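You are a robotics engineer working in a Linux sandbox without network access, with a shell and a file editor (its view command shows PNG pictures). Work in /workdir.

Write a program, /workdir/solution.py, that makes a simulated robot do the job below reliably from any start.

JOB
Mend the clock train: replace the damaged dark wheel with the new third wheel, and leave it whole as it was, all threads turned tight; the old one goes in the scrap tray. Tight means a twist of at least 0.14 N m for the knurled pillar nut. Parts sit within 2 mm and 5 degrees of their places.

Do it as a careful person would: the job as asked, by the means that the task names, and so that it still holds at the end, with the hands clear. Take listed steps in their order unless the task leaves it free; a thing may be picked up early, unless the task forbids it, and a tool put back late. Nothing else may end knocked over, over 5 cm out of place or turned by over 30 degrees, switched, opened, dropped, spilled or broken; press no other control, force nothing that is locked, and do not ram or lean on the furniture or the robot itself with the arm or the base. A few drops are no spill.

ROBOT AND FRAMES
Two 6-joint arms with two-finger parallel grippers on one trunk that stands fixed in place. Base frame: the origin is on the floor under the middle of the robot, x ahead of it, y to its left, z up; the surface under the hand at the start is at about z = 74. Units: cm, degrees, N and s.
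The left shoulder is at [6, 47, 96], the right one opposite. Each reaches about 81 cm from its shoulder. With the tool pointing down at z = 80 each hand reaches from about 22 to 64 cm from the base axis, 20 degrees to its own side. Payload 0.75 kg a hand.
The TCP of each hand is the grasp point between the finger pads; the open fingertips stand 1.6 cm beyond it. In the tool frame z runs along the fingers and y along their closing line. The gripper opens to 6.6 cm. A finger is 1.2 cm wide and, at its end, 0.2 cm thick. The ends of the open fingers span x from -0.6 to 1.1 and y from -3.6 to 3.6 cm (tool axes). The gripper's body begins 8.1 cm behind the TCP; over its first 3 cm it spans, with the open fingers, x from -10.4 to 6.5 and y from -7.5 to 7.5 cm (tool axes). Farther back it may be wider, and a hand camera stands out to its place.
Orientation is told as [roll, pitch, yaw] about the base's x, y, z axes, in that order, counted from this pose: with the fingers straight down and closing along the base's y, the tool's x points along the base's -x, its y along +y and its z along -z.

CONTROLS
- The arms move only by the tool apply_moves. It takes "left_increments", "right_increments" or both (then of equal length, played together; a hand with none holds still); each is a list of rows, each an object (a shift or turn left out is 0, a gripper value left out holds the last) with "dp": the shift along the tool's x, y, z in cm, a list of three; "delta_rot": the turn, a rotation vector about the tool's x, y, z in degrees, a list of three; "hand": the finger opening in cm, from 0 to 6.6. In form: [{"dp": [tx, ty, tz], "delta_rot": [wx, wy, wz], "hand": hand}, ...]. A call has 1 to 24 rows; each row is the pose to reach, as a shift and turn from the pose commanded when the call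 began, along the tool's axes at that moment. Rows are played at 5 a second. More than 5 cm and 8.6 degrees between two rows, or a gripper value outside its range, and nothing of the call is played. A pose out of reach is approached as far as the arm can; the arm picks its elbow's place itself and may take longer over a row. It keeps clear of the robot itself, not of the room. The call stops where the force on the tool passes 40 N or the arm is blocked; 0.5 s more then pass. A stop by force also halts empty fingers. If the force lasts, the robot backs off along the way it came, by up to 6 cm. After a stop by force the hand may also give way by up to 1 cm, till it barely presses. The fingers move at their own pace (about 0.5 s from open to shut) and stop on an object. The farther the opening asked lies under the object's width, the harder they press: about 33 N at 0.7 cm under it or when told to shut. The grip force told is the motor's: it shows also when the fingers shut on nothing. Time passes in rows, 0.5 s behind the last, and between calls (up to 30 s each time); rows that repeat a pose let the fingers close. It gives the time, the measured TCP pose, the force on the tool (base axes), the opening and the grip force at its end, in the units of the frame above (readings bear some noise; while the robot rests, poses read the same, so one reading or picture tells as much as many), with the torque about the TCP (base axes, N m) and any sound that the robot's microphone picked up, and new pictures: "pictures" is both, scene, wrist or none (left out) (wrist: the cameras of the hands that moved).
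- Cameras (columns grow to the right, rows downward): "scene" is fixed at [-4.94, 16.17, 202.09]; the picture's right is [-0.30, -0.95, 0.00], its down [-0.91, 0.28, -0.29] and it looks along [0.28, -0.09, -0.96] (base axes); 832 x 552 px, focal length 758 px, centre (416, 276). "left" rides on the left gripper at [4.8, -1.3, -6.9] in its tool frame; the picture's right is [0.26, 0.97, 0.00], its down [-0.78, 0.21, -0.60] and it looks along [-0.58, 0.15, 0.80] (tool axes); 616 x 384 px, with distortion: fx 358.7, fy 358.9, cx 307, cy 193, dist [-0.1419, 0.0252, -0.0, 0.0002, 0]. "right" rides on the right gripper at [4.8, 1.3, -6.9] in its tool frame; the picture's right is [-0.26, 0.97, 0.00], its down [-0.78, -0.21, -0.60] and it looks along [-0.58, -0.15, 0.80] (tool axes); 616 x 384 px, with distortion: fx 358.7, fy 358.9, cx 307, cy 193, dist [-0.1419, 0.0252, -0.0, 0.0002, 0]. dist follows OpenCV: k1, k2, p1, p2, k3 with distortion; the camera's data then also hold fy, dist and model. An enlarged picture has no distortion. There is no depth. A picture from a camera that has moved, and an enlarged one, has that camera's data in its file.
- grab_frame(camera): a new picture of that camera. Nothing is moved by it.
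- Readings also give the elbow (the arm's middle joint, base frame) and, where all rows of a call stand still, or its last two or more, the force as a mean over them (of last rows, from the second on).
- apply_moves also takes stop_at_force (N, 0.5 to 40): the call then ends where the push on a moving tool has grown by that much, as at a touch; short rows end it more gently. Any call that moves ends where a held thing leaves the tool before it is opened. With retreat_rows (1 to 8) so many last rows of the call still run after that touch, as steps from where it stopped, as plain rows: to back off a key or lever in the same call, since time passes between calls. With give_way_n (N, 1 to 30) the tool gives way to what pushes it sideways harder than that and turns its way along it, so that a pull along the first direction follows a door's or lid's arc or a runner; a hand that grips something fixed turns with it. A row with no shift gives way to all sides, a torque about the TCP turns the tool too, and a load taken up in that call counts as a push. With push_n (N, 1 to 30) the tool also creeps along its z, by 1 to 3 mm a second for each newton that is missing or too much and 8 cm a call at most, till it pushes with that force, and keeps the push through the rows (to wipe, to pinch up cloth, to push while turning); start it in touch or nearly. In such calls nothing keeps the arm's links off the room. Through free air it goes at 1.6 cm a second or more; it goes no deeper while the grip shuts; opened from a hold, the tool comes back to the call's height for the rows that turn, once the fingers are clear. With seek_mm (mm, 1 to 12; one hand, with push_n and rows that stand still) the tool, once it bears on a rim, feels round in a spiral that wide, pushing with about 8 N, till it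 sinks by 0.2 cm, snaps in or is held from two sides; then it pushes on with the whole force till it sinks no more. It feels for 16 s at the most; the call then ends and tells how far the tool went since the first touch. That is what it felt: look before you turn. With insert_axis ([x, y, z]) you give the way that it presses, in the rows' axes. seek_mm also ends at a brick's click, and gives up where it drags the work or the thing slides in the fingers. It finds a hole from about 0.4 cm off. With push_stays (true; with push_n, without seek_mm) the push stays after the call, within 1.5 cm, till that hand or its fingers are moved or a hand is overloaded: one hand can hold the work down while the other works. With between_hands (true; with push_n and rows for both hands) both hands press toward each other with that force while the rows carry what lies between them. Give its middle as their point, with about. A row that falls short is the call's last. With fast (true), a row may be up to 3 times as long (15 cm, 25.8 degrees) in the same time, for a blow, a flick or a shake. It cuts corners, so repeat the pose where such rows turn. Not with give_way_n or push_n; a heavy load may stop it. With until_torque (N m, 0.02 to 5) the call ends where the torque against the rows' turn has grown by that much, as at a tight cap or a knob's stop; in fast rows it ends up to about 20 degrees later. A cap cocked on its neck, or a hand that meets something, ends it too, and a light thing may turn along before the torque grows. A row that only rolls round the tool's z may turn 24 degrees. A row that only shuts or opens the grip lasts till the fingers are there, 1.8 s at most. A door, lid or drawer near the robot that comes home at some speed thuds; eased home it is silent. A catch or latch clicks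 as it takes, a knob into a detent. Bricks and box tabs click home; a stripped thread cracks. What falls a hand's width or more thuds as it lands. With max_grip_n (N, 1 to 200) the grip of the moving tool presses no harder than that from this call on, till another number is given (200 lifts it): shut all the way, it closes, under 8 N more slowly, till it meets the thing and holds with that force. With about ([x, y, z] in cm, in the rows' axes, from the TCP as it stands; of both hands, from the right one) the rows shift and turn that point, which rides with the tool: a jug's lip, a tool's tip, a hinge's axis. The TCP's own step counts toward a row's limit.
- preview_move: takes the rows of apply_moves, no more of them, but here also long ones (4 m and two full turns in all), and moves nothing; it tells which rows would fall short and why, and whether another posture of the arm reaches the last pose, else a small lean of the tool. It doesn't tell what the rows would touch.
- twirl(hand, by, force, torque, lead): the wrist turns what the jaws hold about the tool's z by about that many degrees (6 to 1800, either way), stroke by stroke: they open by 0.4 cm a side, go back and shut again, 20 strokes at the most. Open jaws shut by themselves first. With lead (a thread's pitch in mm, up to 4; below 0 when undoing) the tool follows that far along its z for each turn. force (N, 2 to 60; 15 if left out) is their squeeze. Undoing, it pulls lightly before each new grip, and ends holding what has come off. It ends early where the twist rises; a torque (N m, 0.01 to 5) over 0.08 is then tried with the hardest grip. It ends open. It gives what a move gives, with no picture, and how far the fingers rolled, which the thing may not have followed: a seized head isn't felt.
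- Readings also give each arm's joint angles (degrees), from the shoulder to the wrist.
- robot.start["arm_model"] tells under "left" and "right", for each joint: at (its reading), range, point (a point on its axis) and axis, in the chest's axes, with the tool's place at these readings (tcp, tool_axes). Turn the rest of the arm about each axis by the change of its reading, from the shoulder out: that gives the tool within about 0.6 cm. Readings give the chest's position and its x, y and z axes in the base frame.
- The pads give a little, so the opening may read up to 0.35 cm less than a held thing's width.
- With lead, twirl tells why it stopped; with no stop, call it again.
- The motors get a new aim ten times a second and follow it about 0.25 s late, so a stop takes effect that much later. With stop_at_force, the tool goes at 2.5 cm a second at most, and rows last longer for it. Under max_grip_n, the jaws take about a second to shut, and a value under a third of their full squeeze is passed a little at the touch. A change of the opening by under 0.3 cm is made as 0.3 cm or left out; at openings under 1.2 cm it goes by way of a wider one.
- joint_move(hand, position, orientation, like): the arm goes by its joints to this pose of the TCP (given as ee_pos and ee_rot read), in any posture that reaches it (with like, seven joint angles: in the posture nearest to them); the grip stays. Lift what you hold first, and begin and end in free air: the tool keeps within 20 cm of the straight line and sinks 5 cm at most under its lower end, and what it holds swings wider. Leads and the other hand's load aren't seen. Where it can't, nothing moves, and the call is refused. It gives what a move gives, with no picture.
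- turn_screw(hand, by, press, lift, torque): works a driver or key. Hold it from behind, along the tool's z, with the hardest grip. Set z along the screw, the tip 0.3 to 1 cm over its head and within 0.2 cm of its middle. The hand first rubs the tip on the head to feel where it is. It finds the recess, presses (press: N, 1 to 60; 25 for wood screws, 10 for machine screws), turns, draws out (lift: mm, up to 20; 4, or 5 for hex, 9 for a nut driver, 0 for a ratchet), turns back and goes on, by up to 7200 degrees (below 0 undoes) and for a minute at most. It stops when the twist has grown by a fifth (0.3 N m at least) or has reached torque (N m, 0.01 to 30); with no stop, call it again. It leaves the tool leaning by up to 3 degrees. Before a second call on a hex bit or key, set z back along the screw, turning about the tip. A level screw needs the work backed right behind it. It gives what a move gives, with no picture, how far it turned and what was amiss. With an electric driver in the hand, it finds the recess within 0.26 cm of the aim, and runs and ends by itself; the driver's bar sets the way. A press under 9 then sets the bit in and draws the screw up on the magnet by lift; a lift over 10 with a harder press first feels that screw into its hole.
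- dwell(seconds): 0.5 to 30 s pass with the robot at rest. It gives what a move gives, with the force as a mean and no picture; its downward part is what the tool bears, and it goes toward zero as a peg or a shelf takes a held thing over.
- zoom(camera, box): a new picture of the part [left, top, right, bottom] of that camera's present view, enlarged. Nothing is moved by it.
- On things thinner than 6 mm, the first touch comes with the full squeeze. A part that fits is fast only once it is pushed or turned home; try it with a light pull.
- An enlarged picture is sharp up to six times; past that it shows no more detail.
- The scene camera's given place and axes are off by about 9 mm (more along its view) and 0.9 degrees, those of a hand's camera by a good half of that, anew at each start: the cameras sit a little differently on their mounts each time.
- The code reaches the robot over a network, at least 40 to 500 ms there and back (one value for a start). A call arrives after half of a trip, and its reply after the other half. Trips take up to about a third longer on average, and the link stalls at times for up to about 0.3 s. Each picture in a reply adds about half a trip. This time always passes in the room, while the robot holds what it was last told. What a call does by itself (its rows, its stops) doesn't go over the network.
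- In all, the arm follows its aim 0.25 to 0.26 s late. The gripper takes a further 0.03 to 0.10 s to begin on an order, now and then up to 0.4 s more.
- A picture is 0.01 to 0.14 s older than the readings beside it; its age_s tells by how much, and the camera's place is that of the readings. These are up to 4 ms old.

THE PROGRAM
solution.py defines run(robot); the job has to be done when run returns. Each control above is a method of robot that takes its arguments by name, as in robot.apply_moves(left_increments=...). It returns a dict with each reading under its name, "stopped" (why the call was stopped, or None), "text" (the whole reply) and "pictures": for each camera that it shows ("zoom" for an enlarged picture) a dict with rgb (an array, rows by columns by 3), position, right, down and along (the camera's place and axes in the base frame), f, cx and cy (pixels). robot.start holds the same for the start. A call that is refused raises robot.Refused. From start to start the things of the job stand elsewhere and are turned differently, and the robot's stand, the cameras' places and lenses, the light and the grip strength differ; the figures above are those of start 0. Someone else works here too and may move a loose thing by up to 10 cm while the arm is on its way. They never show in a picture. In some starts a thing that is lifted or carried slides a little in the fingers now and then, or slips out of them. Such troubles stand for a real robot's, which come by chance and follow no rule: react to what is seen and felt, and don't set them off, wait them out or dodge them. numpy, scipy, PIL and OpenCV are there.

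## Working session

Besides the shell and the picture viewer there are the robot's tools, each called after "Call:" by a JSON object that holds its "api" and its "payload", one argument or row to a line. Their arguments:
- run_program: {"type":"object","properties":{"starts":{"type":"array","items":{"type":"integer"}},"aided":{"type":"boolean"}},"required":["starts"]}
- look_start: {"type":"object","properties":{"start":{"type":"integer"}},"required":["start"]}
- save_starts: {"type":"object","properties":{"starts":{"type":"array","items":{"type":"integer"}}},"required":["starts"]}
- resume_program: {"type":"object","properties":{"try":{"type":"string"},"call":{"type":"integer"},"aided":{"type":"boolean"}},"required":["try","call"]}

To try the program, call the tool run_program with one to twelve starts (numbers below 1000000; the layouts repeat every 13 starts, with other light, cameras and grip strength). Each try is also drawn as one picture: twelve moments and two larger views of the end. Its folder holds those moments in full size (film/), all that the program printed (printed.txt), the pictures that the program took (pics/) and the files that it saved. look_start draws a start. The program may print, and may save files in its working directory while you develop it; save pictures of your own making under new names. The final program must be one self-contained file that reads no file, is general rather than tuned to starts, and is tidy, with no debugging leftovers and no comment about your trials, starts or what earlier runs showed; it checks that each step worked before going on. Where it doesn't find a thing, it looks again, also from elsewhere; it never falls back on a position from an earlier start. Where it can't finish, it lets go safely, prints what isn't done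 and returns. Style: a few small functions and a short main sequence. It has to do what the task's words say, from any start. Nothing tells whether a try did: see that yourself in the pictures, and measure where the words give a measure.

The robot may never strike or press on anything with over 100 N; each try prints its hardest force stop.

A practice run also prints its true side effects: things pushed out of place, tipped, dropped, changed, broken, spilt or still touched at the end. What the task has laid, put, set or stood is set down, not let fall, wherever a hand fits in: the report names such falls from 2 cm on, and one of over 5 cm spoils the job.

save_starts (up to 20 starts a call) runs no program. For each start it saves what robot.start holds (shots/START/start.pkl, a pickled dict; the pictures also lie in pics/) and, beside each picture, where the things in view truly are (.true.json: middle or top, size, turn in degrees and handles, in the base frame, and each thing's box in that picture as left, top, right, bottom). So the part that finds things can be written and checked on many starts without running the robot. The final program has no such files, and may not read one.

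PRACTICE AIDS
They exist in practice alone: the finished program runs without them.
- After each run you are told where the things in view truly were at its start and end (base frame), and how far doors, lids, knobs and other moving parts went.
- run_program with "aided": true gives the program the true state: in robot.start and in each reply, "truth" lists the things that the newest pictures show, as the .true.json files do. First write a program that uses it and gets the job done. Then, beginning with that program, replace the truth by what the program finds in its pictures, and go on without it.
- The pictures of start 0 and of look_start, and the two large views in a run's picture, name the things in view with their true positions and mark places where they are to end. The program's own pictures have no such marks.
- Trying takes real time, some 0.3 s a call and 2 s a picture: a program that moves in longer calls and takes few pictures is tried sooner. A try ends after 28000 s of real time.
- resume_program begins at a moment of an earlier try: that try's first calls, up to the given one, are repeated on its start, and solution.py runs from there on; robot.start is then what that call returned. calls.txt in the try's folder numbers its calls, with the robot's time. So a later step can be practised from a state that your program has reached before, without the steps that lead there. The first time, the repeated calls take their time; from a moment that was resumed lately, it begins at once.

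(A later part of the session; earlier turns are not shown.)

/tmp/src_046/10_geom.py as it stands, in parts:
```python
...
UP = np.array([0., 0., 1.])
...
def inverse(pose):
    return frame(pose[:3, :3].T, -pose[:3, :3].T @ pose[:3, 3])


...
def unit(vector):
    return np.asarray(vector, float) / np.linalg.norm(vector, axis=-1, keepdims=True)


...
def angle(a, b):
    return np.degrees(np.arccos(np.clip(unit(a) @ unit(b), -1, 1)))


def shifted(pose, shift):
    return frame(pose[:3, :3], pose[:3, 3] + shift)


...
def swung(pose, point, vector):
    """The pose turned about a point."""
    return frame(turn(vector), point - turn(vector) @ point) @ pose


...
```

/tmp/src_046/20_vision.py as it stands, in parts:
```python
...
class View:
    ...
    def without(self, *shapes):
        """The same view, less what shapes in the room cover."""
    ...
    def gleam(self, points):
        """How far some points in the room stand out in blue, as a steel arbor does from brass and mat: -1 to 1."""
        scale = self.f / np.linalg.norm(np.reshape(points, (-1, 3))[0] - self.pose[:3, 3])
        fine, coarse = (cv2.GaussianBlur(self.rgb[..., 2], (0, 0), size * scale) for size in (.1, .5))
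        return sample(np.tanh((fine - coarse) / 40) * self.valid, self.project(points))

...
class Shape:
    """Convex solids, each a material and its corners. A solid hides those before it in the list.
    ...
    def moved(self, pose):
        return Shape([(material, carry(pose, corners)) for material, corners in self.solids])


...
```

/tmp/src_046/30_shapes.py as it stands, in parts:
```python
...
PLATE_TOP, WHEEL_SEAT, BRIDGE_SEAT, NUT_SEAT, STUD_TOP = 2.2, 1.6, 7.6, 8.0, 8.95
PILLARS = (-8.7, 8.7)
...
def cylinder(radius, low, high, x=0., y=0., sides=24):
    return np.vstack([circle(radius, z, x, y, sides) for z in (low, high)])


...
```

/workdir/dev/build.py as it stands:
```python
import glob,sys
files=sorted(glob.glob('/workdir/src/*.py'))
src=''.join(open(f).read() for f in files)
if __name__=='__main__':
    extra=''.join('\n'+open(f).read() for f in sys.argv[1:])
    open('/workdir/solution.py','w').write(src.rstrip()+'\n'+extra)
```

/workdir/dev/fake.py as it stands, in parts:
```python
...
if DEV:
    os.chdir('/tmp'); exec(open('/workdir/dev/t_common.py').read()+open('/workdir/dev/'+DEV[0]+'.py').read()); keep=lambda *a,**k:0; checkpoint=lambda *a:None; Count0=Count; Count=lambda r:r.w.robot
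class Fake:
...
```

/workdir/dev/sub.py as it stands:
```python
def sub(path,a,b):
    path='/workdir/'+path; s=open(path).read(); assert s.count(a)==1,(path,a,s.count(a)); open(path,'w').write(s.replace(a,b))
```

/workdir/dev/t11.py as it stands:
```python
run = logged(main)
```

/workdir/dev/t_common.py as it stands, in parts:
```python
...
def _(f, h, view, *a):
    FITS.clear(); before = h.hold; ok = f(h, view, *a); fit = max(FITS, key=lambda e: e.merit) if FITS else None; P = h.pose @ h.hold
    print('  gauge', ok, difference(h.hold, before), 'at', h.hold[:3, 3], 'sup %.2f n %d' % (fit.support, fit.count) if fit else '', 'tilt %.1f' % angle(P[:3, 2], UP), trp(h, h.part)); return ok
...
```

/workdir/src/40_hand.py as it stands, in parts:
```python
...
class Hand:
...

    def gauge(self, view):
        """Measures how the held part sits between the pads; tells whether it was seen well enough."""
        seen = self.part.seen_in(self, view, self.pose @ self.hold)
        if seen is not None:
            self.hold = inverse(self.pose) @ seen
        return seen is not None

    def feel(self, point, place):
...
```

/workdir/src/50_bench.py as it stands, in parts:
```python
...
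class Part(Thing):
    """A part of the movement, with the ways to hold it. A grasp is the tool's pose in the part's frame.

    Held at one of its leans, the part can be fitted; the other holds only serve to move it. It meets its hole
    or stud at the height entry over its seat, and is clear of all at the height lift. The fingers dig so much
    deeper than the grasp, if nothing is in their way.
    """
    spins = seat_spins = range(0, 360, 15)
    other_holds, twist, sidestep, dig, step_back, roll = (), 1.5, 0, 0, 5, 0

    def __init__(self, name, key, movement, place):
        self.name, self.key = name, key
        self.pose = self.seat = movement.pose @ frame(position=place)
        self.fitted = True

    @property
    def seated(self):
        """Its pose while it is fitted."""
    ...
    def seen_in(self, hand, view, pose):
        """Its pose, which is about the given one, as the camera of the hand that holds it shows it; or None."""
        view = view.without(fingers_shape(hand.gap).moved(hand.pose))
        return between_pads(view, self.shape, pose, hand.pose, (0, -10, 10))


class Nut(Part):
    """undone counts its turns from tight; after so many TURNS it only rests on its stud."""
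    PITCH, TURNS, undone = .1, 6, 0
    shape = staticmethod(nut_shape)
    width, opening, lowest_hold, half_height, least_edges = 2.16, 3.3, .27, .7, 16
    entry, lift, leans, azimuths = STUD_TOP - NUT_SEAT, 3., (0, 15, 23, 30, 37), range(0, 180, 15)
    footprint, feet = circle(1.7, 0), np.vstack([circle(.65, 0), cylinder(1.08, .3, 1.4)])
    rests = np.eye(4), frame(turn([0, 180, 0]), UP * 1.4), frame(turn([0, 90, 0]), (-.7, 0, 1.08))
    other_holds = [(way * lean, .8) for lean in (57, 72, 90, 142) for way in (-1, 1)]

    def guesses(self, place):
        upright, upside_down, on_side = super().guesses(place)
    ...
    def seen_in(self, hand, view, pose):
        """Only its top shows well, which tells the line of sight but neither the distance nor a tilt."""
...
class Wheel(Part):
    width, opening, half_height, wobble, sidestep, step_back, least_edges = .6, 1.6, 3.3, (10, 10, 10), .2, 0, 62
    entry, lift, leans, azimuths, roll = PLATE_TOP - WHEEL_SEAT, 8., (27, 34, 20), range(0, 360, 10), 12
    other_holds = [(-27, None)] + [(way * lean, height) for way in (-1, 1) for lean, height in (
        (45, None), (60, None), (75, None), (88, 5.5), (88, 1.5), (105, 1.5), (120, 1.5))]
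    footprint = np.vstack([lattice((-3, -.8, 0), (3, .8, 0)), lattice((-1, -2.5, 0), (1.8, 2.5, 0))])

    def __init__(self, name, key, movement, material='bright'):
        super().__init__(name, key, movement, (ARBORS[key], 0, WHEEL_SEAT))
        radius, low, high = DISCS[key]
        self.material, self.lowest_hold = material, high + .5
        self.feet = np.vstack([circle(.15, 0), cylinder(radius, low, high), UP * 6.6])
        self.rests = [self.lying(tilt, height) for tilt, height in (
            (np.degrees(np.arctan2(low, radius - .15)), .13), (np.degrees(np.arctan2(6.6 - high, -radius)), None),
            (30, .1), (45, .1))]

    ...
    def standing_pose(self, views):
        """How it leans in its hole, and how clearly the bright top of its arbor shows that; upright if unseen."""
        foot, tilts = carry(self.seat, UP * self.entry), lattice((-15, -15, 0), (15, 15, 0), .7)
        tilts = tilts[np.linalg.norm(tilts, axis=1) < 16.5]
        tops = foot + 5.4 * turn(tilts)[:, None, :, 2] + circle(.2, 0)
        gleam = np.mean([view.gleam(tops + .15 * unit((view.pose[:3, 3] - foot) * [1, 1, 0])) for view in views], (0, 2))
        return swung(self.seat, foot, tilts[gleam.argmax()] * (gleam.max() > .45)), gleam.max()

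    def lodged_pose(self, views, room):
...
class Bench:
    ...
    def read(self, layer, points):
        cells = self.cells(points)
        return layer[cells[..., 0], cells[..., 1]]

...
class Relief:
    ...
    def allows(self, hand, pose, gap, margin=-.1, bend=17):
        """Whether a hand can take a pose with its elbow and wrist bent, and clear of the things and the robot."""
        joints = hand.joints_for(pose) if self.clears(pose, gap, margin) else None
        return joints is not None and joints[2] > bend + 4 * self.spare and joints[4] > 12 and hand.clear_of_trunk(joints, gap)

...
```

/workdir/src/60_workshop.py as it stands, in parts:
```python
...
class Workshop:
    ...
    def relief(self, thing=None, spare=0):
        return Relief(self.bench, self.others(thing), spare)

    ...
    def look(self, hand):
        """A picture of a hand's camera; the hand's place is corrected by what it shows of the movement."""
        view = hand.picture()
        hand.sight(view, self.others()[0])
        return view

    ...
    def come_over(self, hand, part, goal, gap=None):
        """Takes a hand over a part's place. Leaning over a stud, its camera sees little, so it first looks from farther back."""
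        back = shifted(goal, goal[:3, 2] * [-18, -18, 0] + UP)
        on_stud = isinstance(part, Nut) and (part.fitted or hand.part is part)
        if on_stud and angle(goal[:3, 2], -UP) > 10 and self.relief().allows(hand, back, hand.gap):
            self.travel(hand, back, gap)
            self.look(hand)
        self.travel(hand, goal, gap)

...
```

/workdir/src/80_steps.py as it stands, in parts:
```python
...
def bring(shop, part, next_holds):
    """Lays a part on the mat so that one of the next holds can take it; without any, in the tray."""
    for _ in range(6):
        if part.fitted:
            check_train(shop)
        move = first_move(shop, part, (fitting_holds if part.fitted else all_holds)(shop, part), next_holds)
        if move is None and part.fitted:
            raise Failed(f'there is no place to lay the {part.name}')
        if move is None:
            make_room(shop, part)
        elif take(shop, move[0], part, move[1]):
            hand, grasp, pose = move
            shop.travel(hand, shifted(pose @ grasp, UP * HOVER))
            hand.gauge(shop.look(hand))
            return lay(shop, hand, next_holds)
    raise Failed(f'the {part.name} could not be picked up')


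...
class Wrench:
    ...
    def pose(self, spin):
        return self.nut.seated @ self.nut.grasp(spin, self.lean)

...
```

```bash
cd /workdir; cat > /tmp/e.py <<'E'
exec(open('dev/sub.py').read())
B='src/50_bench.py'
sub(B,'''        self.material, self.lowest_hold = material, high + .5
''','''        self.material, self.lowest_hold = material, high + .5
        self.studs = Shape([(None, cylinder(.35, BRIDGE_SEAT, STUD_TOP, x)) for x in PILLARS]).moved(movement.pose)
''')
sub(B,'''        gleam = np.mean([view.gleam(tops + .15 * unit((view.pose[:3, 3] - foot) * [1, 1, 0])) for view in views], (0, 2))
        return swung(self.seat, foot, tilts[gleam.argmax()] * (gleam.max() > .45)), gleam.max()
''','''        gleam = np.mean([view.without(self.studs).gleam(tops + .15 * unit((view.pose[:3, 3] - foot) * [1, 1, 0]))
                         for view in views], (0, 2))
        best = np.argmax(gleam - np.linalg.norm(tilts, axis=1) / 100)
        return swung(self.seat, foot, tilts[best] * (gleam[best] > .5)), gleam[best]
''')
sub(B,'''    deeper than the grasp, if nothing is in their way.
    """
    spins = seat_spins = range(0, 360, 15)
    other_holds, twist, sidestep, dig, step_back, roll = (), 1.5, 0, 0, 5, 0
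''','''    deeper than the grasp, if nothing is in their way. Just over its seat, with brass behind it, only a slide of
    more than blur can be seen.
    """
    spins = seat_spins = range(0, 360, 15)
    other_holds, twist, sidestep, dig, step_back, look_back, roll, blur = (), 1.5, 0, 0, 5, 0, 0, 0
''')
sub(B,'''    PITCH, TURNS, undone = .1, 6, 0
''','''    PITCH, TURNS, undone, look_back = .1, 6, 0, 18
''')
sub(B,'''    entry, lift, leans, azimuths, roll = PLATE_TOP - WHEEL_SEAT, 8., (27, 34, 20), range(0, 360, 10), 12
''','''    entry, lift, leans, azimuths = PLATE_TOP - WHEEL_SEAT, 8., (27, 34, 20), range(0, 360, 10)
    roll, look_back, blur = 12, 28, .5
''')
W='src/60_workshop.py'
sub(W,'''        """Takes a hand over a part's place. Leaning over a stud, its camera sees little, so it first looks from farther back."""
        back = shifted(goal, goal[:3, 2] * [-18, -18, 0] + UP)
        on_stud = isinstance(part, Nut) and (part.fitted or hand.part is part)
        if on_stud and angle(goal[:3, 2], -UP) > 10 and self.relief().allows(hand, back, hand.gap):
''','''        """Takes a hand over a part's place. Leaning over a seat, its camera sees little, so it first looks from farther back."""
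        back = shifted(goal, goal[:3, 2] * [-1, -1, 0] * part.look_back + UP)
        if not part.lodged and np.linalg.norm((back - goal)[:2, 3]) > 3 and self.relief().allows(hand, back, hand.gap):
''')
H='src/40_hand.py'
sub(H,'''    def gauge(self, view):
        """Measures how the held part sits between the pads; tells whether it was seen well enough."""
        seen = self.part.seen_in(self, view, self.pose @ self.hold)
        if seen is not None:
            self.hold = inverse(self.pose) @ seen
        return seen is not None
''','''    def gauge(self, view, blur=0):
        """Measures how the held part sits between the pads, if the view shows that it has slid by more than blur."""
        seen = self.part.seen_in(self, view, self.pose @ self.hold)
        if seen is not None and np.linalg.norm((seen - self.pose @ self.hold)[:3, 3]) > blur:
            self.hold = inverse(self.pose) @ seen
''')
S='src/80_steps.py'
sub(S,'''    hand.gauge(shop.look(hand))
    goal = seat @ inverse(hand.hold)''','''    hand.gauge(shop.look(hand), part.blur)
    goal = seat @ inverse(hand.hold)''')
sub('dev/t_common.py',"ok = f(h, view, *a); fit =","f(h, view, *a); ok = h.hold is not before; fit =")
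E
python3 /tmp/e.py; grep -n "gauge" src/*.py; bash dev/f13.sh
```

```text
src/40_hand.py:345:    def gauge(self, view, blur=0):
src/80_steps.py:177:            hand.gauge(shop.look(hand))
src/80_steps.py:192:            hold[1].gauge(shop.look(hold[1]))
src/80_steps.py:206:    hand.gauge(shop.look(hand), part.blur)
src/80_steps.py:254:    hand.gauge(shop.look(hand))
0 sim 646 calls 277 cpu 15 l85(-24,-12,-142) r91(16,-12,148) l29(1,-11,0) <esc 0.50 48,26 az90> l38(-23,10,141) -42 <new 1.25 48,17 az120> l60 l39 l38 r108 l108
1 sim 610 calls 259 cpu 14 l85(-17,10,-144) r90(16,10,-166) l29(1,-11,0) <esc 0.50 50,-19 az-75> r36(22,10,-86) -41 r33 r37 l37 r108 l108
2 sim 791 calls 358 cpu 12 r172(-2,-13,-34) r84(17,-15,-136) r24(4,-15,15) <esc 0.50 27,-18 az45> r33(22,-14,39) -41 <new 1.25 48,6 az-120> r67 r35 r37 r103 r192
3 sim 748 calls 338 cpu 12 r157(-4,-13,-40) r85(16,9,-168) r24(10,-14,-0) <esc 0.50 24,-19 az45> r33(24,-13,-0) -40 r32 r35 r36 r102 r199
4 sim 614 calls 261 cpu 14 l84(-16,9,-131) r89(17,-9,-152) l29(8,-12,-15) <esc 0.50 33,-19 az105> l37(24,-7,135) -46 l31 r37 l38 r108 l108
5 sim 599 calls 258 cpu 15 l86(-18,10,-150) r91(17,-12,156) r24(-1,-11,-0) <esc 0.50 24,-31 az14> r34(23,-14,10) -41 l31 r36 r37 r103 l108
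6 sim 613 calls 260 cpu 16 l85(-19,11,-159) r90(17,10,-168) l29(-5,-10,15) <esc 0.50 48,-4 az-90> r37(8,9,-141) -42 r33 r38 l37 r108 l108
7 sim 715 calls 304 cpu 13 r144(13,-10,-68) r84(20,-10,-150) r25(10,-15,-0) <esc 0.50 26,-22 az45> r33(24,-12,-0) -41 r38 r35 r36 r102 r172
8 sim 763 calls 322 cpu 14 r143(-10,-12,-54) r85(16,-14,178) r23(2,-11,-15) <esc 0.50 40,0 az165> r37(-4,-16,-161) -44 <new 0.50 50,8 az-150> r72 r42 r37 r102 r172
9 sim 742 calls 315 cpu 13 r158(15,-9,-65) r84(21,-8,-153) r24(-1,-16,-0) <esc 0.50 28,-13 az45> r33(14,-14,-0) -41 r41 r35 r37 r103 r182
10 sim 783 calls 356 cpu 13 r173(-3,-13,-36) r84(17,-14,-139) r24(4,-16,-0) <esc 0.50 26,-16 az45> r33(22,-13,-0) -41 <new 1.25 36,-8 az105> r58 r35 r37 r103 r191
11 sim 664 calls 275 cpu 16 l83(-17,-14,-116) r90(17,9,178) l29(1,-12,0) <esc 0.50 30,17 az45> l36(-12,-11,96) -40 l36 l36 l38 r108 l161
12 sim 631 calls 273 cpu 16 l85(-21,10,-144) r91(22,9,133) l28(1,-11,-0) <esc 0.50 26,17 az-75> l34(-14,-14,-24) -41 <new 1.25 26,28 az-0> l53 l36 l38 r108 l108
```

```bash
cd /workdir
python3 dev/build.py dev/t_common.py dev/t11.py; python3 dev/fake.py t11 5 | tail -3
```

```text
5 sim 599 calls 258 cpu 13 l86(-18,10,-150) r91(17,-12,156) r24(-1,-11,-0) <esc 0.50 24,-31 az14> r34(23,-14,10) -41 l31 r36 r37 r103 l108
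```

Call:
{"api": "run_program", "payload": {
  "starts": [149,518,156,158,159,160,161,162,163,164,165,166],
  "aided": true
}}

```text
start 149: the program ran to its end; ended at 733 s after 409 calls; force stops 0; side effects: none; picture: runs/052_start149/film.png
truly, at the start (base frame, cm): spring barrel middle [38.5, 8.2, 78.9], turned -90.0 degrees; centre wheel middle [38.5, 4.5, 78.9], turned -90.0 degrees; third wheel middle [47.5, 6.8, 75.7], turned -34.0 degrees; escape wheel middle [38.5, -1.6, 78.9], turned -90.0 degrees; train bridge middle [38.5, 4.0, 81.8], turned -90.0 degrees; knurled pillar nut middle [38.5, 12.7, 82.7], turned -90.0 degrees; knurled pillar nut middle [38.5, -4.7, 82.7], turned -90.0 degrees; damaged dark wheel middle [38.5, 1.2, 78.9], turned -90.0 degrees; scrap top [35.5, -16.5, 74.4], turned -90.0 degrees; scrap tray middle [35.5, -16.5, 75.2], turned -90.0 degrees; wheel block middle [36.0, 23.0, 75.0], turned -90.0 degrees; leaflet middle [67.4, 8.0, 87.3], turned -86.0 degrees
truly, at the end (base frame, cm): spring barrel middle [38.5, 8.2, 78.9], turned -90.0 degrees; centre wheel middle [38.5, 4.5, 78.9], turned -90.0 degrees; third wheel middle [38.5, 1.3, 78.9], turned 35.0 degrees; escape wheel middle [38.5, -1.6, 78.9], turned -109.0 degrees; train bridge middle [38.5, 4.0, 81.8], turned -90.0 degrees; knurled pillar nut middle [38.5, 12.7, 82.7], turned -127.0 degrees; knurled pillar nut middle [38.5, -4.7, 82.7], turned -80.0 degrees; damaged dark wheel middle [35.6, -16.3, 76.1], turned -131.0 degrees; scrap top [35.5, -16.5, 74.4], turned -90.0 degrees; glazed clock bezel middle [42.0, 54.5, 74.7], turned -90.0 degrees; long clock hand middle [25.9, 49.0, 76.0], turned -90.0 degrees; hour stud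 middle [27.9, 59.8, 76.1], turned -90.0 degrees; sweep hand middle [25.5, 43.5, 76.1], turned -90.0 degrees; short clock hand middle [25.0, 54.5, 76.0], turned -90.0 degrees; hands board middle [25.7, 53.0, 75.0], turned -90.0 degrees; hour stud middle [23.5, 59.8, 76.1], turned -90.0 degrees

start 518: the program ran to its end; ended at 796 s after 428 calls; force stops 0; side effects: none; picture: runs/052_start518/film.png
truly, at the start (base frame, cm): spring barrel middle [38.5, 8.2, 78.9], turned -90.0 degrees; centre wheel middle [38.5, 4.5, 78.9], turned -90.0 degrees; third wheel middle [43.9, 7.3, 76.9], turned 176.0 degrees; escape wheel middle [38.5, -1.6, 78.9], turned -90.0 degrees; train bridge middle [38.5, 4.0, 81.8], turned -90.0 degrees; knurled pillar nut middle [38.5, 12.7, 82.7], turned -90.0 degrees; knurled pillar nut middle [38.5, -4.7, 82.7], turned -90.0 degrees; damaged dark wheel middle [38.5, 1.2, 78.9], turned -90.0 degrees; scrap top [35.5, -16.5, 74.4], turned -90.0 degrees; scrap tray middle [35.5, -16.5, 75.2], turned -90.0 degrees; wheel block middle [36.0, 23.0, 75.0], turned -90.0 degrees; leaflet middle [62.0, 15.7, 87.3], turned -85.0 degrees
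truly, at the end (base frame, cm): spring barrel middle [38.5, 8.2, 78.9], turned -90.0 degrees; centre wheel middle [38.5, 4.5, 78.9], turned -90.0 degrees; third wheel middle [38.5, 1.2, 78.9], turned -32.0 degrees; escape wheel middle [38.5, -1.6, 78.9], turned -68.0 degrees; train bridge middle [38.5, 4.0, 81.8], turned -90.0 degrees; knurled pillar nut middle [38.5, 12.7, 82.7], turned -39.0 degrees; knurled pillar nut middle [38.5, -4.7, 82.7], turned -30.0 degrees; damaged dark wheel middle [35.3, -16.7, 76.1], turned -131.0 degrees; scrap top [35.5, -16.5, 74.4], turned -90.0 degrees; glazed clock bezel middle [42.0, 54.5, 74.7], turned -90.0 degrees; long clock hand middle [25.9, 49.0, 76.0], turned -90.0 degrees; sweep hand middle [25.5, 43.5, 76.1], turned -90.0 degrees; hands board middle [25.7, 53.0, 75.0], turned -90.0 degrees; wheel block middle [36.0, 23.0, 75.0], turned -90.0 degrees; leaflet middle [66.4, 73.5, 87.3], turned -90.0 degrees; leaflet middle [62.0, 15.7, 87.3], turned -85.0 degrees

start 156: the program ran to its end; ended at 852 s after 469 calls; force stops 0; side effects: none; picture: runs/052_start156/film.png
truly, at the start (base frame, cm): spring barrel middle [38.5, 8.2, 78.9], turned -90.0 degrees; centre wheel middle [38.5, 4.5, 78.9], turned -90.0 degrees; third wheel middle [30.8, 17.0, 75.7], turned 88.0 degrees; escape wheel middle [38.5, -1.6, 78.9], turned -90.0 degrees; train bridge middle [38.5, 4.0, 81.8], turned -90.0 degrees; knurled pillar nut middle [38.5, 12.7, 82.7], turned -90.0 degrees; knurled pillar nut middle [38.5, -4.7, 82.7], turned -90.0 degrees; damaged dark wheel middle [38.5, 1.3, 78.9], turned -90.0 degrees; scrap top [35.5, -16.5, 74.4], turned -90.0 degrees; scrap tray middle [35.5, -16.5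, 75.2], turned -90.0 degrees; wheel block middle [36.0, 23.0, 75.0], turned -90.0 degrees; leaflet middle [60.8, 6.8, 87.3], turned -101.0 degrees; sweep hand middle [25.5, 43.5, 76.1], turned -90.0 degrees; long clock hand middle [25.8, 49.0, 76.0], turned -90.0 degrees
truly, at the end (base frame, cm): spring barrel middle [38.5, 8.2, 78.9], turned -90.0 degrees; centre wheel middle [38.5, 4.5, 78.9], turned -90.0 degrees; third wheel middle [38.5, 1.3, 78.9], turned -56.0 degrees; escape wheel middle [38.5, -1.6, 78.9], turned -40.0 degrees; train bridge middle [38.5, 4.0, 81.8], turned -90.0 degrees; knurled pillar nut middle [38.5, 12.7, 82.7], turned -26.0 degrees; knurled pillar nut middle [38.5, -4.7, 82.7], turned -38.0 degrees; damaged dark wheel middle [36.0, -16.2, 76.1], turned 168.0 degrees; scrap top [35.5, -16.5, 74.4], turned -90.0 degrees; glazed clock bezel middle [42.0, 54.5, 74.7], turned -90.0 degrees; hands board middle [25.7, 53.0, 75.0], turned -90.0 degrees; wheel block middle [36.0, 23.0, 75.0], turned -90.0 degrees; leaflet middle [66.3, 73.5, 87.3], turned -90.0 degrees

start 158: the program ran to its end; ended at 1089 s after 557 calls; force stops 0; side effects: none; picture: runs/052_start158/film.png
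truly, at the start (base frame, cm): spring barrel middle [54.2, -7.3, 78.9], turned -135.0 degrees; centre wheel middle [51.6, -9.9, 78.9], turned -135.0 degrees; third wheel middle [50.6, 18.2, 75.7], turned 56.0 degrees; escape wheel middle [47.3, -14.2, 78.9], turned -135.0 degrees; train bridge middle [51.3, -10.3, 81.8], turned -135.0 degrees; knurled pillar nut middle [57.4, -4.1, 82.7], turned -135.0 degrees; knurled pillar nut middle [45.1, -16.4, 82.7], turned -135.0 degrees; damaged dark wheel middle [49.3, -12.2, 78.9], turned -135.0 degrees; scrap top [34.6, -22.6, 74.4], turned -135.0 degrees; wheel block middle [55.6, 10.5, 75.0], turned -129.0 degrees; scrap tray middle [34.6, -22.6, 75.2], turned -135.0 degrees
truly, at the end (base frame, cm): spring barrel middle [54.2, -7.3, 78.9], turned -135.0 degrees; centre wheel middle [51.6, -9.9, 78.9], turned -135.0 degrees; third wheel middle [49.3, -12.2, 78.9], turned -26.0 degrees; escape wheel middle [47.3, -14.2, 78.9], turned 176.0 degrees; train bridge middle [51.3, -10.3, 81.8], turned -135.0 degrees; knurled pillar nut middle [57.4, -4.1, 82.7], turned -178.0 degrees; knurled pillar nut middle [45.1, -16.4, 82.7], turned -68.0 degrees; damaged dark wheel middle [34.5, -22.8, 76.1], turned -91.0 degrees; scrap top [34.6, -22.6, 74.4], turned -135.0 degrees; scrap tray middle [34.6, -22.6, 75.2], turned -135.0 degrees
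Trying again: the train bridge slipped out of the fingers.

start 159: the program ran to its end; ended at 1043 s after 477 calls; force stops 0; side effects: none; picture: runs/052_start159/film.png
truly, at the start (base frame, cm): spring barrel middle [54.2, -7.3, 78.9], turned -135.0 degrees; centre wheel middle [51.6, -9.9, 78.9], turned -135.0 degrees; third wheel middle [49.4, 7.2, 75.7], turned -51.0 degrees; escape wheel middle [47.3, -14.2, 78.9], turned -135.0 degrees; train bridge middle [51.3, -10.3, 81.8], turned -135.0 degrees; knurled pillar nut middle [57.4, -4.1, 82.7], turned -135.0 degrees; knurled pillar nut middle [45.1, -16.4, 82.7], turned -135.0 degrees; damaged dark wheel middle [49.3, -12.2, 78.9], turned -135.0 degrees; scrap top [34.6, -22.6, 74.4], turned -135.0 degrees; scrap tray middle [34.6, -22.6, 75.2], turned -135.0 degrees; wheel block middle [62.9, 4.9, 75.0], turned -135.0 degrees; leaflet middle [69.9, -27.8, 87.3], turned -116.0 degrees
truly, at the end (base frame, cm): spring barrel middle [54.2, -7.3, 78.9], turned -135.0 degrees; centre wheel middle [51.6, -9.9, 78.9], turned -135.0 degrees; third wheel middle [49.3, -12.2, 78.9], turned -29.0 degrees; escape wheel middle [47.3, -14.2, 78.9], turned 154.0 degrees; train bridge middle [51.3, -10.3, 81.8], turned -135.0 degrees; knurled pillar nut middle [57.4, -4.1, 82.7], turned -59.0 degrees; knurled pillar nut middle [45.1, -16.4, 82.7], turned -151.0 degrees; damaged dark wheel middle [34.8, -22.5, 76.1], turned -75.0 degrees; scrap top [34.7, -22.6, 74.4], turned -135.0 degrees; leaflet middle [69.9, -27.8, 87.3], turned -116.0 degrees; scrap tray middle [34.7, -22.6, 75.2], turned -135.0 degrees

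start 160: the program ran to its end; ended at 870 s after 403 calls; force stops 0; side effects: none; picture: runs/052_start160/film.png
truly, at the start (base frame, cm): spring barrel middle [38.5, 8.2, 78.9], turned -90.0 degrees; centre wheel middle [38.5, 4.5, 78.9], turned -90.0 degrees; third wheel middle [28.4, 9.8, 75.7], turned 100.0 degrees; escape wheel middle [38.5, -1.6, 78.9], turned -90.0 degrees; train bridge middle [38.5, 4.0, 81.8], turned -90.0 degrees; knurled pillar nut middle [38.5, 12.7, 82.7], turned -90.0 degrees; knurled pillar nut middle [38.5, -4.7, 82.7], turned -90.0 degrees; damaged dark wheel middle [38.5, 1.2, 78.9], turned -90.0 degrees; scrap top [42.8, -13.3, 74.4], turned -91.0 degrees; scrap tray middle [42.8, -13.3, 75.2], turned -91.0 degrees; wheel block middle [36.0, 23.0, 75.0], turned -90.0 degrees; leaflet middle [66.9, 10.4, 87.3], turned -98.0 degrees; sweep hand middle [25.5, 43.5, 76.1], turned -90.0 degrees
truly, at the end (base frame, cm): spring barrel middle [38.5, 8.2, 78.9], turned -90.0 degrees; centre wheel middle [38.5, 4.5, 78.9], turned -90.0 degrees; third wheel middle [38.5, 1.2, 78.9], turned 34.0 degrees; escape wheel middle [38.5, -1.6, 78.9], turned -94.0 degrees; train bridge middle [38.5, 4.0, 81.8], turned -90.0 degrees; knurled pillar nut middle [38.5, 12.7, 82.7], turned 18.0 degrees; knurled pillar nut middle [38.5, -4.7, 82.7], turned -27.0 degrees; damaged dark wheel middle [43.0, -13.0, 76.1], turned -161.0 degrees; scrap top [42.8, -13.3, 74.4], turned -91.0 degrees; glazed clock bezel middle [42.0, 54.5, 74.7], turned -90.0 degrees; long clock hand middle [25.9, 49.0, 76.0], turned -90.0 degrees; sweep hand middle [25.5, 43.5, 76.1], turned -90.0 degrees; hour stud middle [27.9, 59.8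, 76.1], turned -90.0 degrees; short clock hand middle [25.0, 54.5, 76.0], turned -90.0 degrees; hands board middle [25.7, 53.0, 75.0], turned -90.0 degrees; hour stud middle [23.5, 59.8, 76.1], turned -90.0 degrees

start 161: the program ran to its end; ended at 753 s after 413 calls; force stops 0; side effects: none; picture: runs/052_start161/film.png
truly, at the start (base frame, cm): spring barrel middle [38.5, -1.8, 78.9], turned -90.0 degrees; centre wheel middle [38.5, -5.5, 78.9], turned -90.0 degrees; third wheel middle [33.7, 23.4, 75.7], turned 78.0 degrees; escape wheel middle [38.5, -11.6, 78.9], turned -90.0 degrees; train bridge middle [38.5, -6.0, 81.8], turned -90.0 degrees; knurled pillar nut middle [38.5, 2.7, 82.7], turned -90.0 degrees; knurled pillar nut middle [38.5, -14.7, 82.7], turned -90.0 degrees; damaged dark wheel middle [38.5, -8.7, 78.9], turned -90.0 degrees; scrap top [35.5, -26.5, 74.4], turned -90.0 degrees; wheel block middle [36.0, 13.0, 75.0], turned -90.0 degrees; scrap tray middle [35.5, -26.5, 75.2], turned -90.0 degrees; sweep hand middle [25.5, 33.5, 76.1], turned -90.0 degrees
truly, at the end (base frame, cm): spring barrel middle [38.5, -1.8, 78.9], turned -90.0 degrees; centre wheel middle [38.5, -5.5, 78.9], turned -90.0 degrees; third wheel middle [38.5, -8.7, 78.9], turned -5.0 degrees; escape wheel middle [38.5, -11.6, 78.9], turned -62.0 degrees; train bridge middle [38.5, -6.0, 81.8], turned -90.0 degrees; knurled pillar nut middle [38.5, 2.7, 82.7], turned -25.0 degrees; knurled pillar nut middle [38.5, -14.7, 82.7], turned 19.0 degrees; damaged dark wheel middle [35.2, -26.8, 76.1], turned -159.0 degrees; scrap top [35.5, -26.5, 74.4], turned -90.0 degrees; glazed clock bezel middle [42.0, 44.5, 74.7], turned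 -90.0 degrees; leaflet middle [66.3, 63.5, 87.3], turned -90.0 degrees; hands board middle [25.7, 43.0, 75.0], turned -90.0 degrees; scrap tray middle [35.5, -26.5, 75.2], turned -90.0 degrees

start 162: the program ran to its end; ended at 718 s after 386 calls; force stops 0; side effects: none; picture: runs/052_start162/film.png
truly, at the start (base frame, cm): spring barrel middle [38.5, 8.2, 78.9], turned -90.0 degrees; centre wheel middle [38.5, 4.5, 78.9], turned -90.0 degrees; third wheel middle [47.5, 6.8, 75.7], turned -34.0 degrees; escape wheel middle [38.5, -1.6, 78.9], turned -90.0 degrees; train bridge middle [38.5, 4.0, 81.8], turned -90.0 degrees; knurled pillar nut middle [38.5, 12.7, 82.7], turned -90.0 degrees; knurled pillar nut middle [38.5, -4.7, 82.7], turned -90.0 degrees; damaged dark wheel middle [38.5, 1.2, 78.9], turned -90.0 degrees; scrap top [35.5, -16.5, 74.4], turned -90.0 degrees; scrap tray middle [35.5, -16.5, 75.2], turned -90.0 degrees; wheel block middle [36.0, 23.0, 75.0], turned -90.0 degrees; leaflet middle [67.4, 8.0, 87.3], turned -86.0 degrees; sweep hand middle [25.5, 43.5, 76.1], turned -90.0 degrees
truly, at the end (base frame, cm): spring barrel middle [38.5, 8.2, 78.9], turned -90.0 degrees; centre wheel middle [38.5, 4.5, 78.9], turned -90.0 degrees; third wheel middle [38.5, 1.3, 78.9], turned 34.0 degrees; escape wheel middle [38.5, -1.6, 78.9], turned -160.0 degrees; train bridge middle [38.5, 4.0, 81.8], turned -90.0 degrees; knurled pillar nut middle [38.5, 12.7, 82.7], turned -55.0 degrees; knurled pillar nut middle [38.5, -4.7, 82.7], turned -30.0 degrees; damaged dark wheel middle [35.3, -16.5, 76.1], turned -116.0 degrees; scrap top [35.5, -16.5, 74.4], turned -90.0 degrees; glazed clock bezel middle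 [42.0, 54.5, 74.7], turned -90.0 degrees; long clock hand middle [25.9, 49.0, 76.0], turned -90.0 degrees; sweep hand middle [25.5, 43.5, 76.1], turned -90.0 degrees; hour stud middle [27.9, 59.8, 76.1], turned -90.0 degrees; short clock hand middle [25.0, 54.5, 76.0], turned -90.0 degrees; hands board middle [25.7, 53.0, 75.0], turned -90.0 degrees; hour stud middle [23.5, 59.8, 76.1], turned -90.0 degrees

start 163: the program ran to its end; ended at 919 s after 466 calls; force stops 0; side effects: none; picture: runs/052_start163/film.png
truly, at the start (base frame, cm): spring barrel middle [50.7, -10.8, 78.9], turned -135.0 degrees; centre wheel middle [48.1, -13.5, 78.9], turned -135.0 degrees; third wheel middle [42.4, -2.4, 75.7], turned -130.0 degrees; escape wheel middle [43.8, -17.8, 78.9], turned -135.0 degrees; train bridge middle [47.7, -13.8, 81.8], turned -135.0 degrees; knurled pillar nut middle [53.9, -7.6, 82.7], turned -135.0 degrees; knurled pillar nut middle [41.6, -19.9, 82.7], turned -135.0 degrees; damaged dark wheel middle [45.8, -15.8, 78.9], turned -135.0 degrees; scrap top [36.9, -27.3, 74.4], turned 47.0 degrees; scrap tray middle [36.9, -27.3, 75.2], turned 47.0 degrees; leaflet middle [73.2, -25.6, 87.3], turned -136.0 degrees; wheel block middle [59.4, 1.4, 75.0], turned -135.0 degrees
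truly, at the end (base frame, cm): spring barrel middle [50.7, -10.8, 78.9], turned -135.0 degrees; centre wheel middle [48.1, -13.5, 78.9], turned -135.0 degrees; third wheel middle [45.8, -15.8, 78.9], turned 5.0 degrees; escape wheel middle [43.8, -17.7, 78.9], turned 176.0 degrees; train bridge middle [47.7, -13.8, 81.8], turned -135.0 degrees; knurled pillar nut middle [53.9, -7.6, 82.7], turned -85.0 degrees; knurled pillar nut middle [41.6, -19.9, 82.7], turned -66.0 degrees; damaged dark wheel middle [37.0, -27.3, 76.1], turned 119.0 degrees; scrap top [36.9, -27.3, 74.4], turned 47.0 degrees; scrap tray middle [36.9, -27.3, 75.2], turned 47.0 degrees; sweep hand middle [66.5, 23.3, 76.1], turned -135.0 degrees

start 164: the program ran to its end; ended at 956 s after 434 calls; force stops 0; side effects: none; picture: runs/052_start164/film.png
truly, at the start (base frame, cm): spring barrel middle [50.7, -10.8, 78.9], turned -135.0 degrees; centre wheel middle [48.1, -13.5, 78.9], turned -135.0 degrees; third wheel middle [32.9, -16.9, 75.7], turned -64.0 degrees; escape wheel middle [43.8, -17.8, 78.9], turned -135.0 degrees; train bridge middle [47.7, -13.8, 81.8], turned -135.0 degrees; knurled pillar nut middle [53.9, -7.6, 82.7], turned -135.0 degrees; knurled pillar nut middle [41.6, -19.9, 82.7], turned -135.0 degrees; damaged dark wheel middle [45.8, -15.8, 78.9], turned -135.0 degrees; scrap top [31.1, -26.2, 74.4], turned -135.0 degrees; leaflet middle [59.1, -30.3, 87.3], turned -133.0 degrees; wheel block middle [59.4, 1.4, 75.0], turned -135.0 degrees; scrap tray middle [31.1, -26.2, 75.2], turned -135.0 degrees; sweep hand middle [66.5, 23.3, 76.1], turned -135.0 degrees
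truly, at the end (base frame, cm): spring barrel middle [50.7, -10.8, 78.9], turned -135.0 degrees; centre wheel middle [48.1, -13.5, 78.9], turned -135.0 degrees; third wheel middle [45.8, -15.8, 78.9], turned 120.0 degrees; escape wheel middle [43.8, -17.8, 78.9], turned 165.0 degrees; train bridge middle [47.8, -13.8, 81.8], turned -135.0 degrees; knurled pillar nut middle [53.9, -7.6, 82.7], turned -143.0 degrees; knurled pillar nut middle [41.6, -19.9, 82.7], turned 110.0 degrees; damaged dark wheel middle [31.2, -26.2, 76.2], turned -88.0 degrees; scrap top [31.1, -26.2, 74.4], turned -135.0 degrees; leaflet middle [59.1, -30.3, 87.3], turned -133.0 degrees; scrap tray middle [31.1, -26.2, 75.2], turned -135.0 degrees; sweep hand middle [66.5, 23.3, 76.1], turned -135.0 degrees

start 165: the program ran to its end; ended at 901 s after 450 calls; force stops 0; side effects: none; picture: runs/052_start165/film.png
truly, at the start (base frame, cm): spring barrel middle [50.7, -10.8, 78.9], turned -135.0 degrees; centre wheel middle [48.1, -13.5, 78.9], turned -135.0 degrees; third wheel middle [38.3, -9.0, 75.7], turned -97.0 degrees; escape wheel middle [43.8, -17.8, 78.9], turned -135.0 degrees; train bridge middle [47.7, -13.8, 81.8], turned -135.0 degrees; knurled pillar nut middle [53.9, -7.6, 82.7], turned -135.0 degrees; knurled pillar nut middle [41.6, -19.9, 82.7], turned -135.0 degrees; damaged dark wheel middle [45.8, -15.8, 78.9], turned -135.0 degrees; scrap top [36.3, -27.9, 74.4], turned 133.0 degrees; scrap tray middle [36.3, -27.9, 75.2], turned 133.0 degrees; wheel block middle [59.4, 1.4, 75.0], turned -135.0 degrees
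truly, at the end (base frame, cm): spring barrel middle [50.7, -10.8, 78.9], turned -135.0 degrees; centre wheel middle [48.1, -13.5, 78.9], turned -135.0 degrees; third wheel middle [45.8, -15.7, 78.9], turned 4.0 degrees; escape wheel middle [43.8, -17.8, 78.9], turned 170.0 degrees; train bridge middle [47.7, -13.8, 81.8], turned -135.0 degrees; knurled pillar nut middle [53.9, -7.6, 82.7], turned -171.0 degrees; knurled pillar nut middle [41.6, -19.9, 82.7], turned -86.0 degrees; damaged dark wheel middle [36.4, -28.0, 76.1], turned -45.0 degrees; scrap top [36.3, -27.9, 74.4], turned 133.0 degrees; scrap tray middle [36.3, -27.9, 75.2], turned 133.0 degrees; leaflet middle [73.2, -24.6, 87.3], turned -150.0 degrees

start 166: the program ran to its end; ended at 1140 s after 560 calls; force stops 0; side effects: none; picture: runs/052_start166/film.png
truly, at the start (base frame, cm): spring barrel middle [54.2, -7.3, 78.9], turned -135.0 degrees; centre wheel middle [51.6, -9.9, 78.9], turned -135.0 degrees; third wheel middle [51.5, 0.7, 75.8], turned 143.0 degrees; escape wheel middle [47.3, -14.2, 78.9], turned -135.0 degrees; train bridge middle [51.3, -10.3, 81.8], turned -135.0 degrees; knurled pillar nut middle [57.4, -4.1, 82.7], turned -135.0 degrees; knurled pillar nut middle [45.1, -16.4, 82.7], turned -135.0 degrees; damaged dark wheel middle [49.3, -12.2, 78.9], turned -135.0 degrees; scrap top [34.6, -22.6, 74.4], turned -135.0 degrees; scrap tray middle [34.6, -22.6, 75.2], turned -135.0 degrees; leaflet middle [70.8, -20.6, 87.3], turned -127.0 degrees
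truly, at the end (base frame, cm): spring barrel middle [54.2, -7.3, 78.9], turned -135.0 degrees; centre wheel middle [51.6, -9.9, 78.9], turned -135.0 degrees; third wheel middle [49.3, -12.2, 78.9], turned 103.0 degrees; escape wheel middle [47.3, -14.2, 78.9], turned 154.0 degrees; train bridge middle [51.3, -10.3, 81.8], turned -135.0 degrees; knurled pillar nut middle [57.4, -4.1, 82.7], turned -99.0 degrees; knurled pillar nut middle [45.1, -16.4, 82.7], turned -71.0 degrees; damaged dark wheel middle [34.7, -22.8, 76.1], turned -75.0 degrees; scrap top [34.6, -22.6, 74.4], turned -135.0 degrees; scrap tray middle [34.6, -22.6, 75.2], turned -135.0 degrees; sweep hand middle [70.0, 26.9, 76.1], turned -135.0 degrees
```

```bash
cd /workdir; cp -r src /tmp/src_052; python3 dev/sum.py 52 | cut -c1-220; python3 dev/first.py '052'; grep -h "tighten" runs/052_start*/log.txt | cut -c1-200; grep -c "not confirmed" runs/052*/log.txt | grep -v ":0"
```

```text
052_start149 
  [take first 25 05:26] off [take second 120] off [take train 222] [take escape 251] [scra damaged 294] o! 
  [fit new 337 05:36] g! p0.18 [fit escape 376] s! g! p-0.06 [fit train 421] p0.13 [fit second 460] seek[-0.09 -0.08 0.51] dt 18.3 held T [fit first 586] seek[-1.19 -0.44 -0.27] dt 9.5 seek[ 0.09 -0.01 0.28] dt 13.0 held
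052_start156 
  [take first 31 05:27] off s! s! [take second 134] off [take train 241] [take escape 271] s! s! s! [scra damaged 316] s! s! s! o! 
  [fit new 374 05:38] s! g! p0.61 g! p0.06 [fit escape 454] s! s! s! s! g! p0.32 s! g! p0.60 s! g! p0.57 s! g! p0.62 s! g! p0.01 [fit train 538] p0.07 [fit second 582] g! seek[-0.09 -0.08 0.37] dt 18.5 held T [fit first 
052_start158 
  [take first 28 05:27] s! off [take second 244] off [take train 342] **Trying again: the train bridge slipped out of the fingers.** [take escape 410] s! s! s! [scra damaged 450] s! s! s! 
  [fit new 498 05:42] s! s! s! s! s! g! p0.17 [fit escape 583] s! s! g! p0.05 [fit train 630] p0.02 [fit second 681] seek[-0.09 -0.01 0.55] dt 18.7 held T [fit first 812] seek[-0.08 0.02 0.49] dt 18.7 held T
052_start159 
  [take first 29 05:27] s! off [take second 227] off s! s! [take train 331] [take escape 360] s! s! s! [scra damaged 403] s! 
  [fit new 451 05:41] s! g! p0.16 [fit escape 496] s! s! g! p0.06 [fit train 545] p0.01 [fit second 594] s! seek[ 0.01 -0.03 0.39] dt 19.0 held T! T [fit first 767] seek[0.09 0. 0.43] dt 19.1 held T
052_start160 
  [take first 31 05:27] off s! s! s! [take second 139] off [take train 259] [take escape 296] s! s! s! [scra damaged 345] s! 
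  [fit new 400 05:39] g! p0.18 [fit escape 448] s! s! s! s! s! s! g! p0.01 [fit train 527] p0.13 [fit second 578] g! seek[-0.1 -0.01 0.49] dt 19.0 held T [fit first 724] s! s! seek[ 0.01 -0. 0.44] dt 12.2 held T
052_start161 o! o! o! o! o! o! o! o! o! o! o! 
  [take first 72 05:28] off [take second 170] off s! s! [take train 267] [take escape 290] s! s! s! [scra damaged 327] 
  [fit new 366 05:37] s! s! g! p0.74 g! p0.10 [fit escape 409] s! s! s! g! p0.10 [fit train 449] p0.06 [fit second 492] seek[0. 0.01 0.47] dt 18.6 held T [fit first 618] seek[-0. 0.01 0.49] dt 18.3 held T
052_start162 
  [take first 25 05:27] off s! [take second 122] off [take train 224] [take escape 252] [scra damaged 296] 
  [fit new 340 05:37] g! p0.22 [fit escape 378] s! g! p0.02 [fit train 424] p0.04 [fit second 464] seek[-0.03 0. 0.62] dt 10.3 held T [fit first 584] g! seek[ 0.01 -0.02 0.37] dt 18.8 held T
052_start163 
  [take first 26 05:26] s! off [take second 203] off s! s! s! [take train 301] [take escape 327] s! s! s! [scra damaged 364] o! 
  [fit new 412 05:39] g! p0.19 [fit escape 458] s! s! g! p0.04 [fit train 503] p-0.00 [fit second 547] seek[ 0.07 -0.06 0.24] dt 18.5 held T! T [fit first 706] seek[-0. -0.02 0.45] dt 18.8 held T
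052_start164 
  [take first 29 05:26] off [take second 198] off [take train 303] [take escape 336] s! s! s! [scra damaged 379] 
  [fit new 427 05:40] g! p0.16 [fit escape 517] s! s! g! p-0.01 [fit train 567] p0.24 [fit second 612] seek[-0.13 0.01 0.54] dt 13.2 held T [fit first 752] seek[-0.01 0.04 0.48] dt 10.3 held T
052_start165 
  [take first 25 05:27] s! held off [take second 207] off [take train 303] [take escape 328] [scra damaged 366] 
  [fit new 412 05:40] g! p0.16 [fit escape 458] g! p0.56 p0.02 [fit train 509] o! o! o! o! p0.10 [fit second 572] seek[-0.13 -0.09 0.52] dt 18.3 held T [fit first 697] seek[-0.07 -0.02 0.55] dt 8.6 held T
052_start166 
  [take first 28 05:27] s! held off s! s! s! [take second 278] off s! s! [take train 384] [take escape 414] s! s! s! s! [scra damaged 471] 
  [fit new 519 05:43] s! g! p0.19 [fit escape 606] s! s! g! p0.55 g! p0.05 [fit train 662] p0.05 [fit second 704] s! seek[-0.18 -0. 0.48] dt 18.7 held T [fit first 840] s! seek[0.05 0.03 0.52] dt 19.0 held T
052_start518 o! o! 
  [take first 37 05:27] off [take second 138] off [take train 245] [take escape 276] s! [scra damaged 322] 
  [fit new 370 05:37] g! p0.19 [fit escape 418] s! g! p0.14 [fit train 494] p-0.02 [fit second 544] seek[-0.03 0.02 0.46] dt 10.7 held T [fit first 667] seek[ 0.03 -0.01 0.49] dt 14.9 held T
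n 0 60 5 miss 2 rms [0.12 0.08 0.17] mean [ 0.05  0.01 -0.04] n before 0.0
n 60 90 6 miss 2 rms [0.12 0.05 0.12] mean [ 0.09  0.03 -0.01] n before 31.0
n 90 130 8 miss 1 rms [0.08 0.04 0.14] mean [0.07 0.02 0.09] n before 101.0
n 130 180 5 miss 0 rms [0.11 0.04 0.16] mean [ 0.09 -0.    0.16] n before 141.0
(41, 0, 0, 121) 0.61 [-0.1   0.11  0.08] 052_start156/46l new
(0, 0, 0, 51) 0.32 [ 0.04 -0.12 -0.36] 052_start156/55l escape
(71, 139, 0, 126) 0.74 [0.04 0.05 0.25] 052_start161/51l new
(75, 33, 0, 95) 0.56 [-0.03 -0.02 -0.03] 052_start165/48r escape
(92, 89, 0, 95) 0.55 [ 0.06 -0.05 -0.09] 052_start166/60r escape
   tighten True 0.24 T [0.05 0.2  0.03] axial 0.03 (38.5, -4.7, 82.7, -57.0, 0) (38.5, -4.7, 82.7, -80.0, 0)
   tighten True 0.24 T [-0.15 -0.04 -0.02] axial -0.02 (38.5, 12.7, 82.7, -116.0, 0) (38.5, 12.7, 82.7, -127.0, 0)
   tighten True 0.24 T [ 0.1  -0.08  0.03] axial 0.03 (38.5, -4.7, 82.7, -35.0, 0) (38.5, -4.7, 82.7, -38.0, 0)
   tighten True 0.24 T [0.1  0.13 0.05] axial 0.05 (38.5, 12.7, 82.7, -23.0, 0) (38.5, 12.7, 82.7, -26.0, 0)
   tighten True 0.24 T [ 0.04 -0.24  0.03] axial 0.03 (45.1, -16.4, 82.7, -67.0, 0) (45.1, -16.4, 82.7, -68.0, 0)
   tighten True 0.24 T [0.04 0.11 0.1 ] axial 0.03 (57.4, -4.1, 82.7, -175.0, 0) (57.4, -4.1, 82.7, -178.0, 0)
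   tighten False 0.22 T [ 0.07 -0.03  0.17] axial 0.17 (45.1, -16.4, 82.7, -149.0, 0) (45.1, -16.4, 82.7, -151.0, 0)
   tighten True 0.15 T [0.09 0.02 0.02] axial 0.02 (45.1, -16.4, 82.7, -151.0, 0) (45.1, -16.4, 82.7, -151.0, 0)
   tighten True 0.22 T [0.1  0.   0.13] axial 0.05 (57.4, -4.1, 82.7, -56.0, 0) (57.4, -4.1, 82.7, -59.0, 0)
   tighten True 0.24 T [-0.06 -0.03  0.04] axial 0.04 (38.5, -4.7, 82.7, -25.0, 0) (38.5, -4.7, 82.7, -27.0, 0)
   tighten True 0.24 T [0.18 0.06 0.02] axial 0.02 (38.5, 12.7, 82.7, 36.0, 0) (38.5, 12.7, 82.7, 18.0, 0)
   tighten True 0.24 T [0.07 0.11 0.01] axial 0.01 (38.5, -14.7, 82.7, 21.0, 0) (38.5, -14.7, 82.7, 19.0, 0)
   tighten True 0.24 T [0.17 0.17 0.  ] axial 0.00 (38.5, 2.7, 82.7, -24.0, 0) (38.5, 2.7, 82.7, -25.0, 0)
   tighten True 0.24 T [ 0.01 -0.01 -0.03] axial -0.03 (38.5, -4.7, 82.7, -16.0, 0) (38.5, -4.7, 82.7, -30.0, 0)
   tighten True 0.24 T [-0.14 -0.06 -0.01] axial -0.01 (38.5, 12.7, 82.7, -44.0, 0) (38.5, 12.7, 82.7, -55.0, 0)
   tighten False 0.19 T [-0.09  0.11  0.17] axial 0.17 (41.6, -19.9, 82.7, -62.0, 0) (41.6, -19.9, 82.7, -65.0, 0)
   tighten True 0.15 T [ 0.03 -0.06 -0.01] axial -0.01 (41.6, -19.9, 82.7, -65.0, 0) (41.6, -19.9, 82.7, -66.0, 0)
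   tighten True 0.19 T [-0.02  0.2   0.05] axial -0.06 (53.9, -7.6, 82.7, -81.0, 0) (53.9, -7.6, 82.7, -85.0, 0)
   tighten True 0.19 T [-0.06  0.17  0.06] axial 0.06 (41.6, -19.9, 82.7, 115.0, 0) (41.6, -19.9, 82.7, 110.0, 0)
   tighten True 0.19 T [0.03 0.19 0.01] axial -0.06 (53.9, -7.6, 82.7, -139.0, 0) (53.9, -7.6, 82.7, -143.0, 0)
   tighten True 0.23 T [-0.09  0.3   0.01] axial 0.01 (41.6, -19.9, 82.7, -83.0, 0) (41.6, -19.9, 82.7, -87.0, 0)
   tighten True 0.22 T [ 0.14 -0.07 -0.06] axial -0.08 (53.9, -7.6, 82.7, -169.0, 0) (53.9, -7.6, 82.7, -171.0, 0)
   tighten True 0.24 T [-0.01 -0.16  0.04] axial 0.04 (45.1, -16.4, 82.7, -70.0, 0) (45.1, -16.4, 82.7, -71.0, 0)
   tighten True 0.24 T [-0.13  0.02  0.03] axial 0.07 (57.4, -4.1, 82.7, -96.0, 0) (57.4, -4.1, 82.7, -99.0, 0)
   tighten True 0.22 T [0.04 0.08 0.06] axial 0.06 (38.5, -4.7, 82.7, -25.0, 0) (38.5, -4.7, 82.7, -30.0, 0)
   tighten True 0.22 T [ 0.13 -0.07  0.01] axial 0.01 (38.5, 12.7, 82.7, -36.0, 0) (38.5, 12.7, 82.7, -39.0, 0)
```

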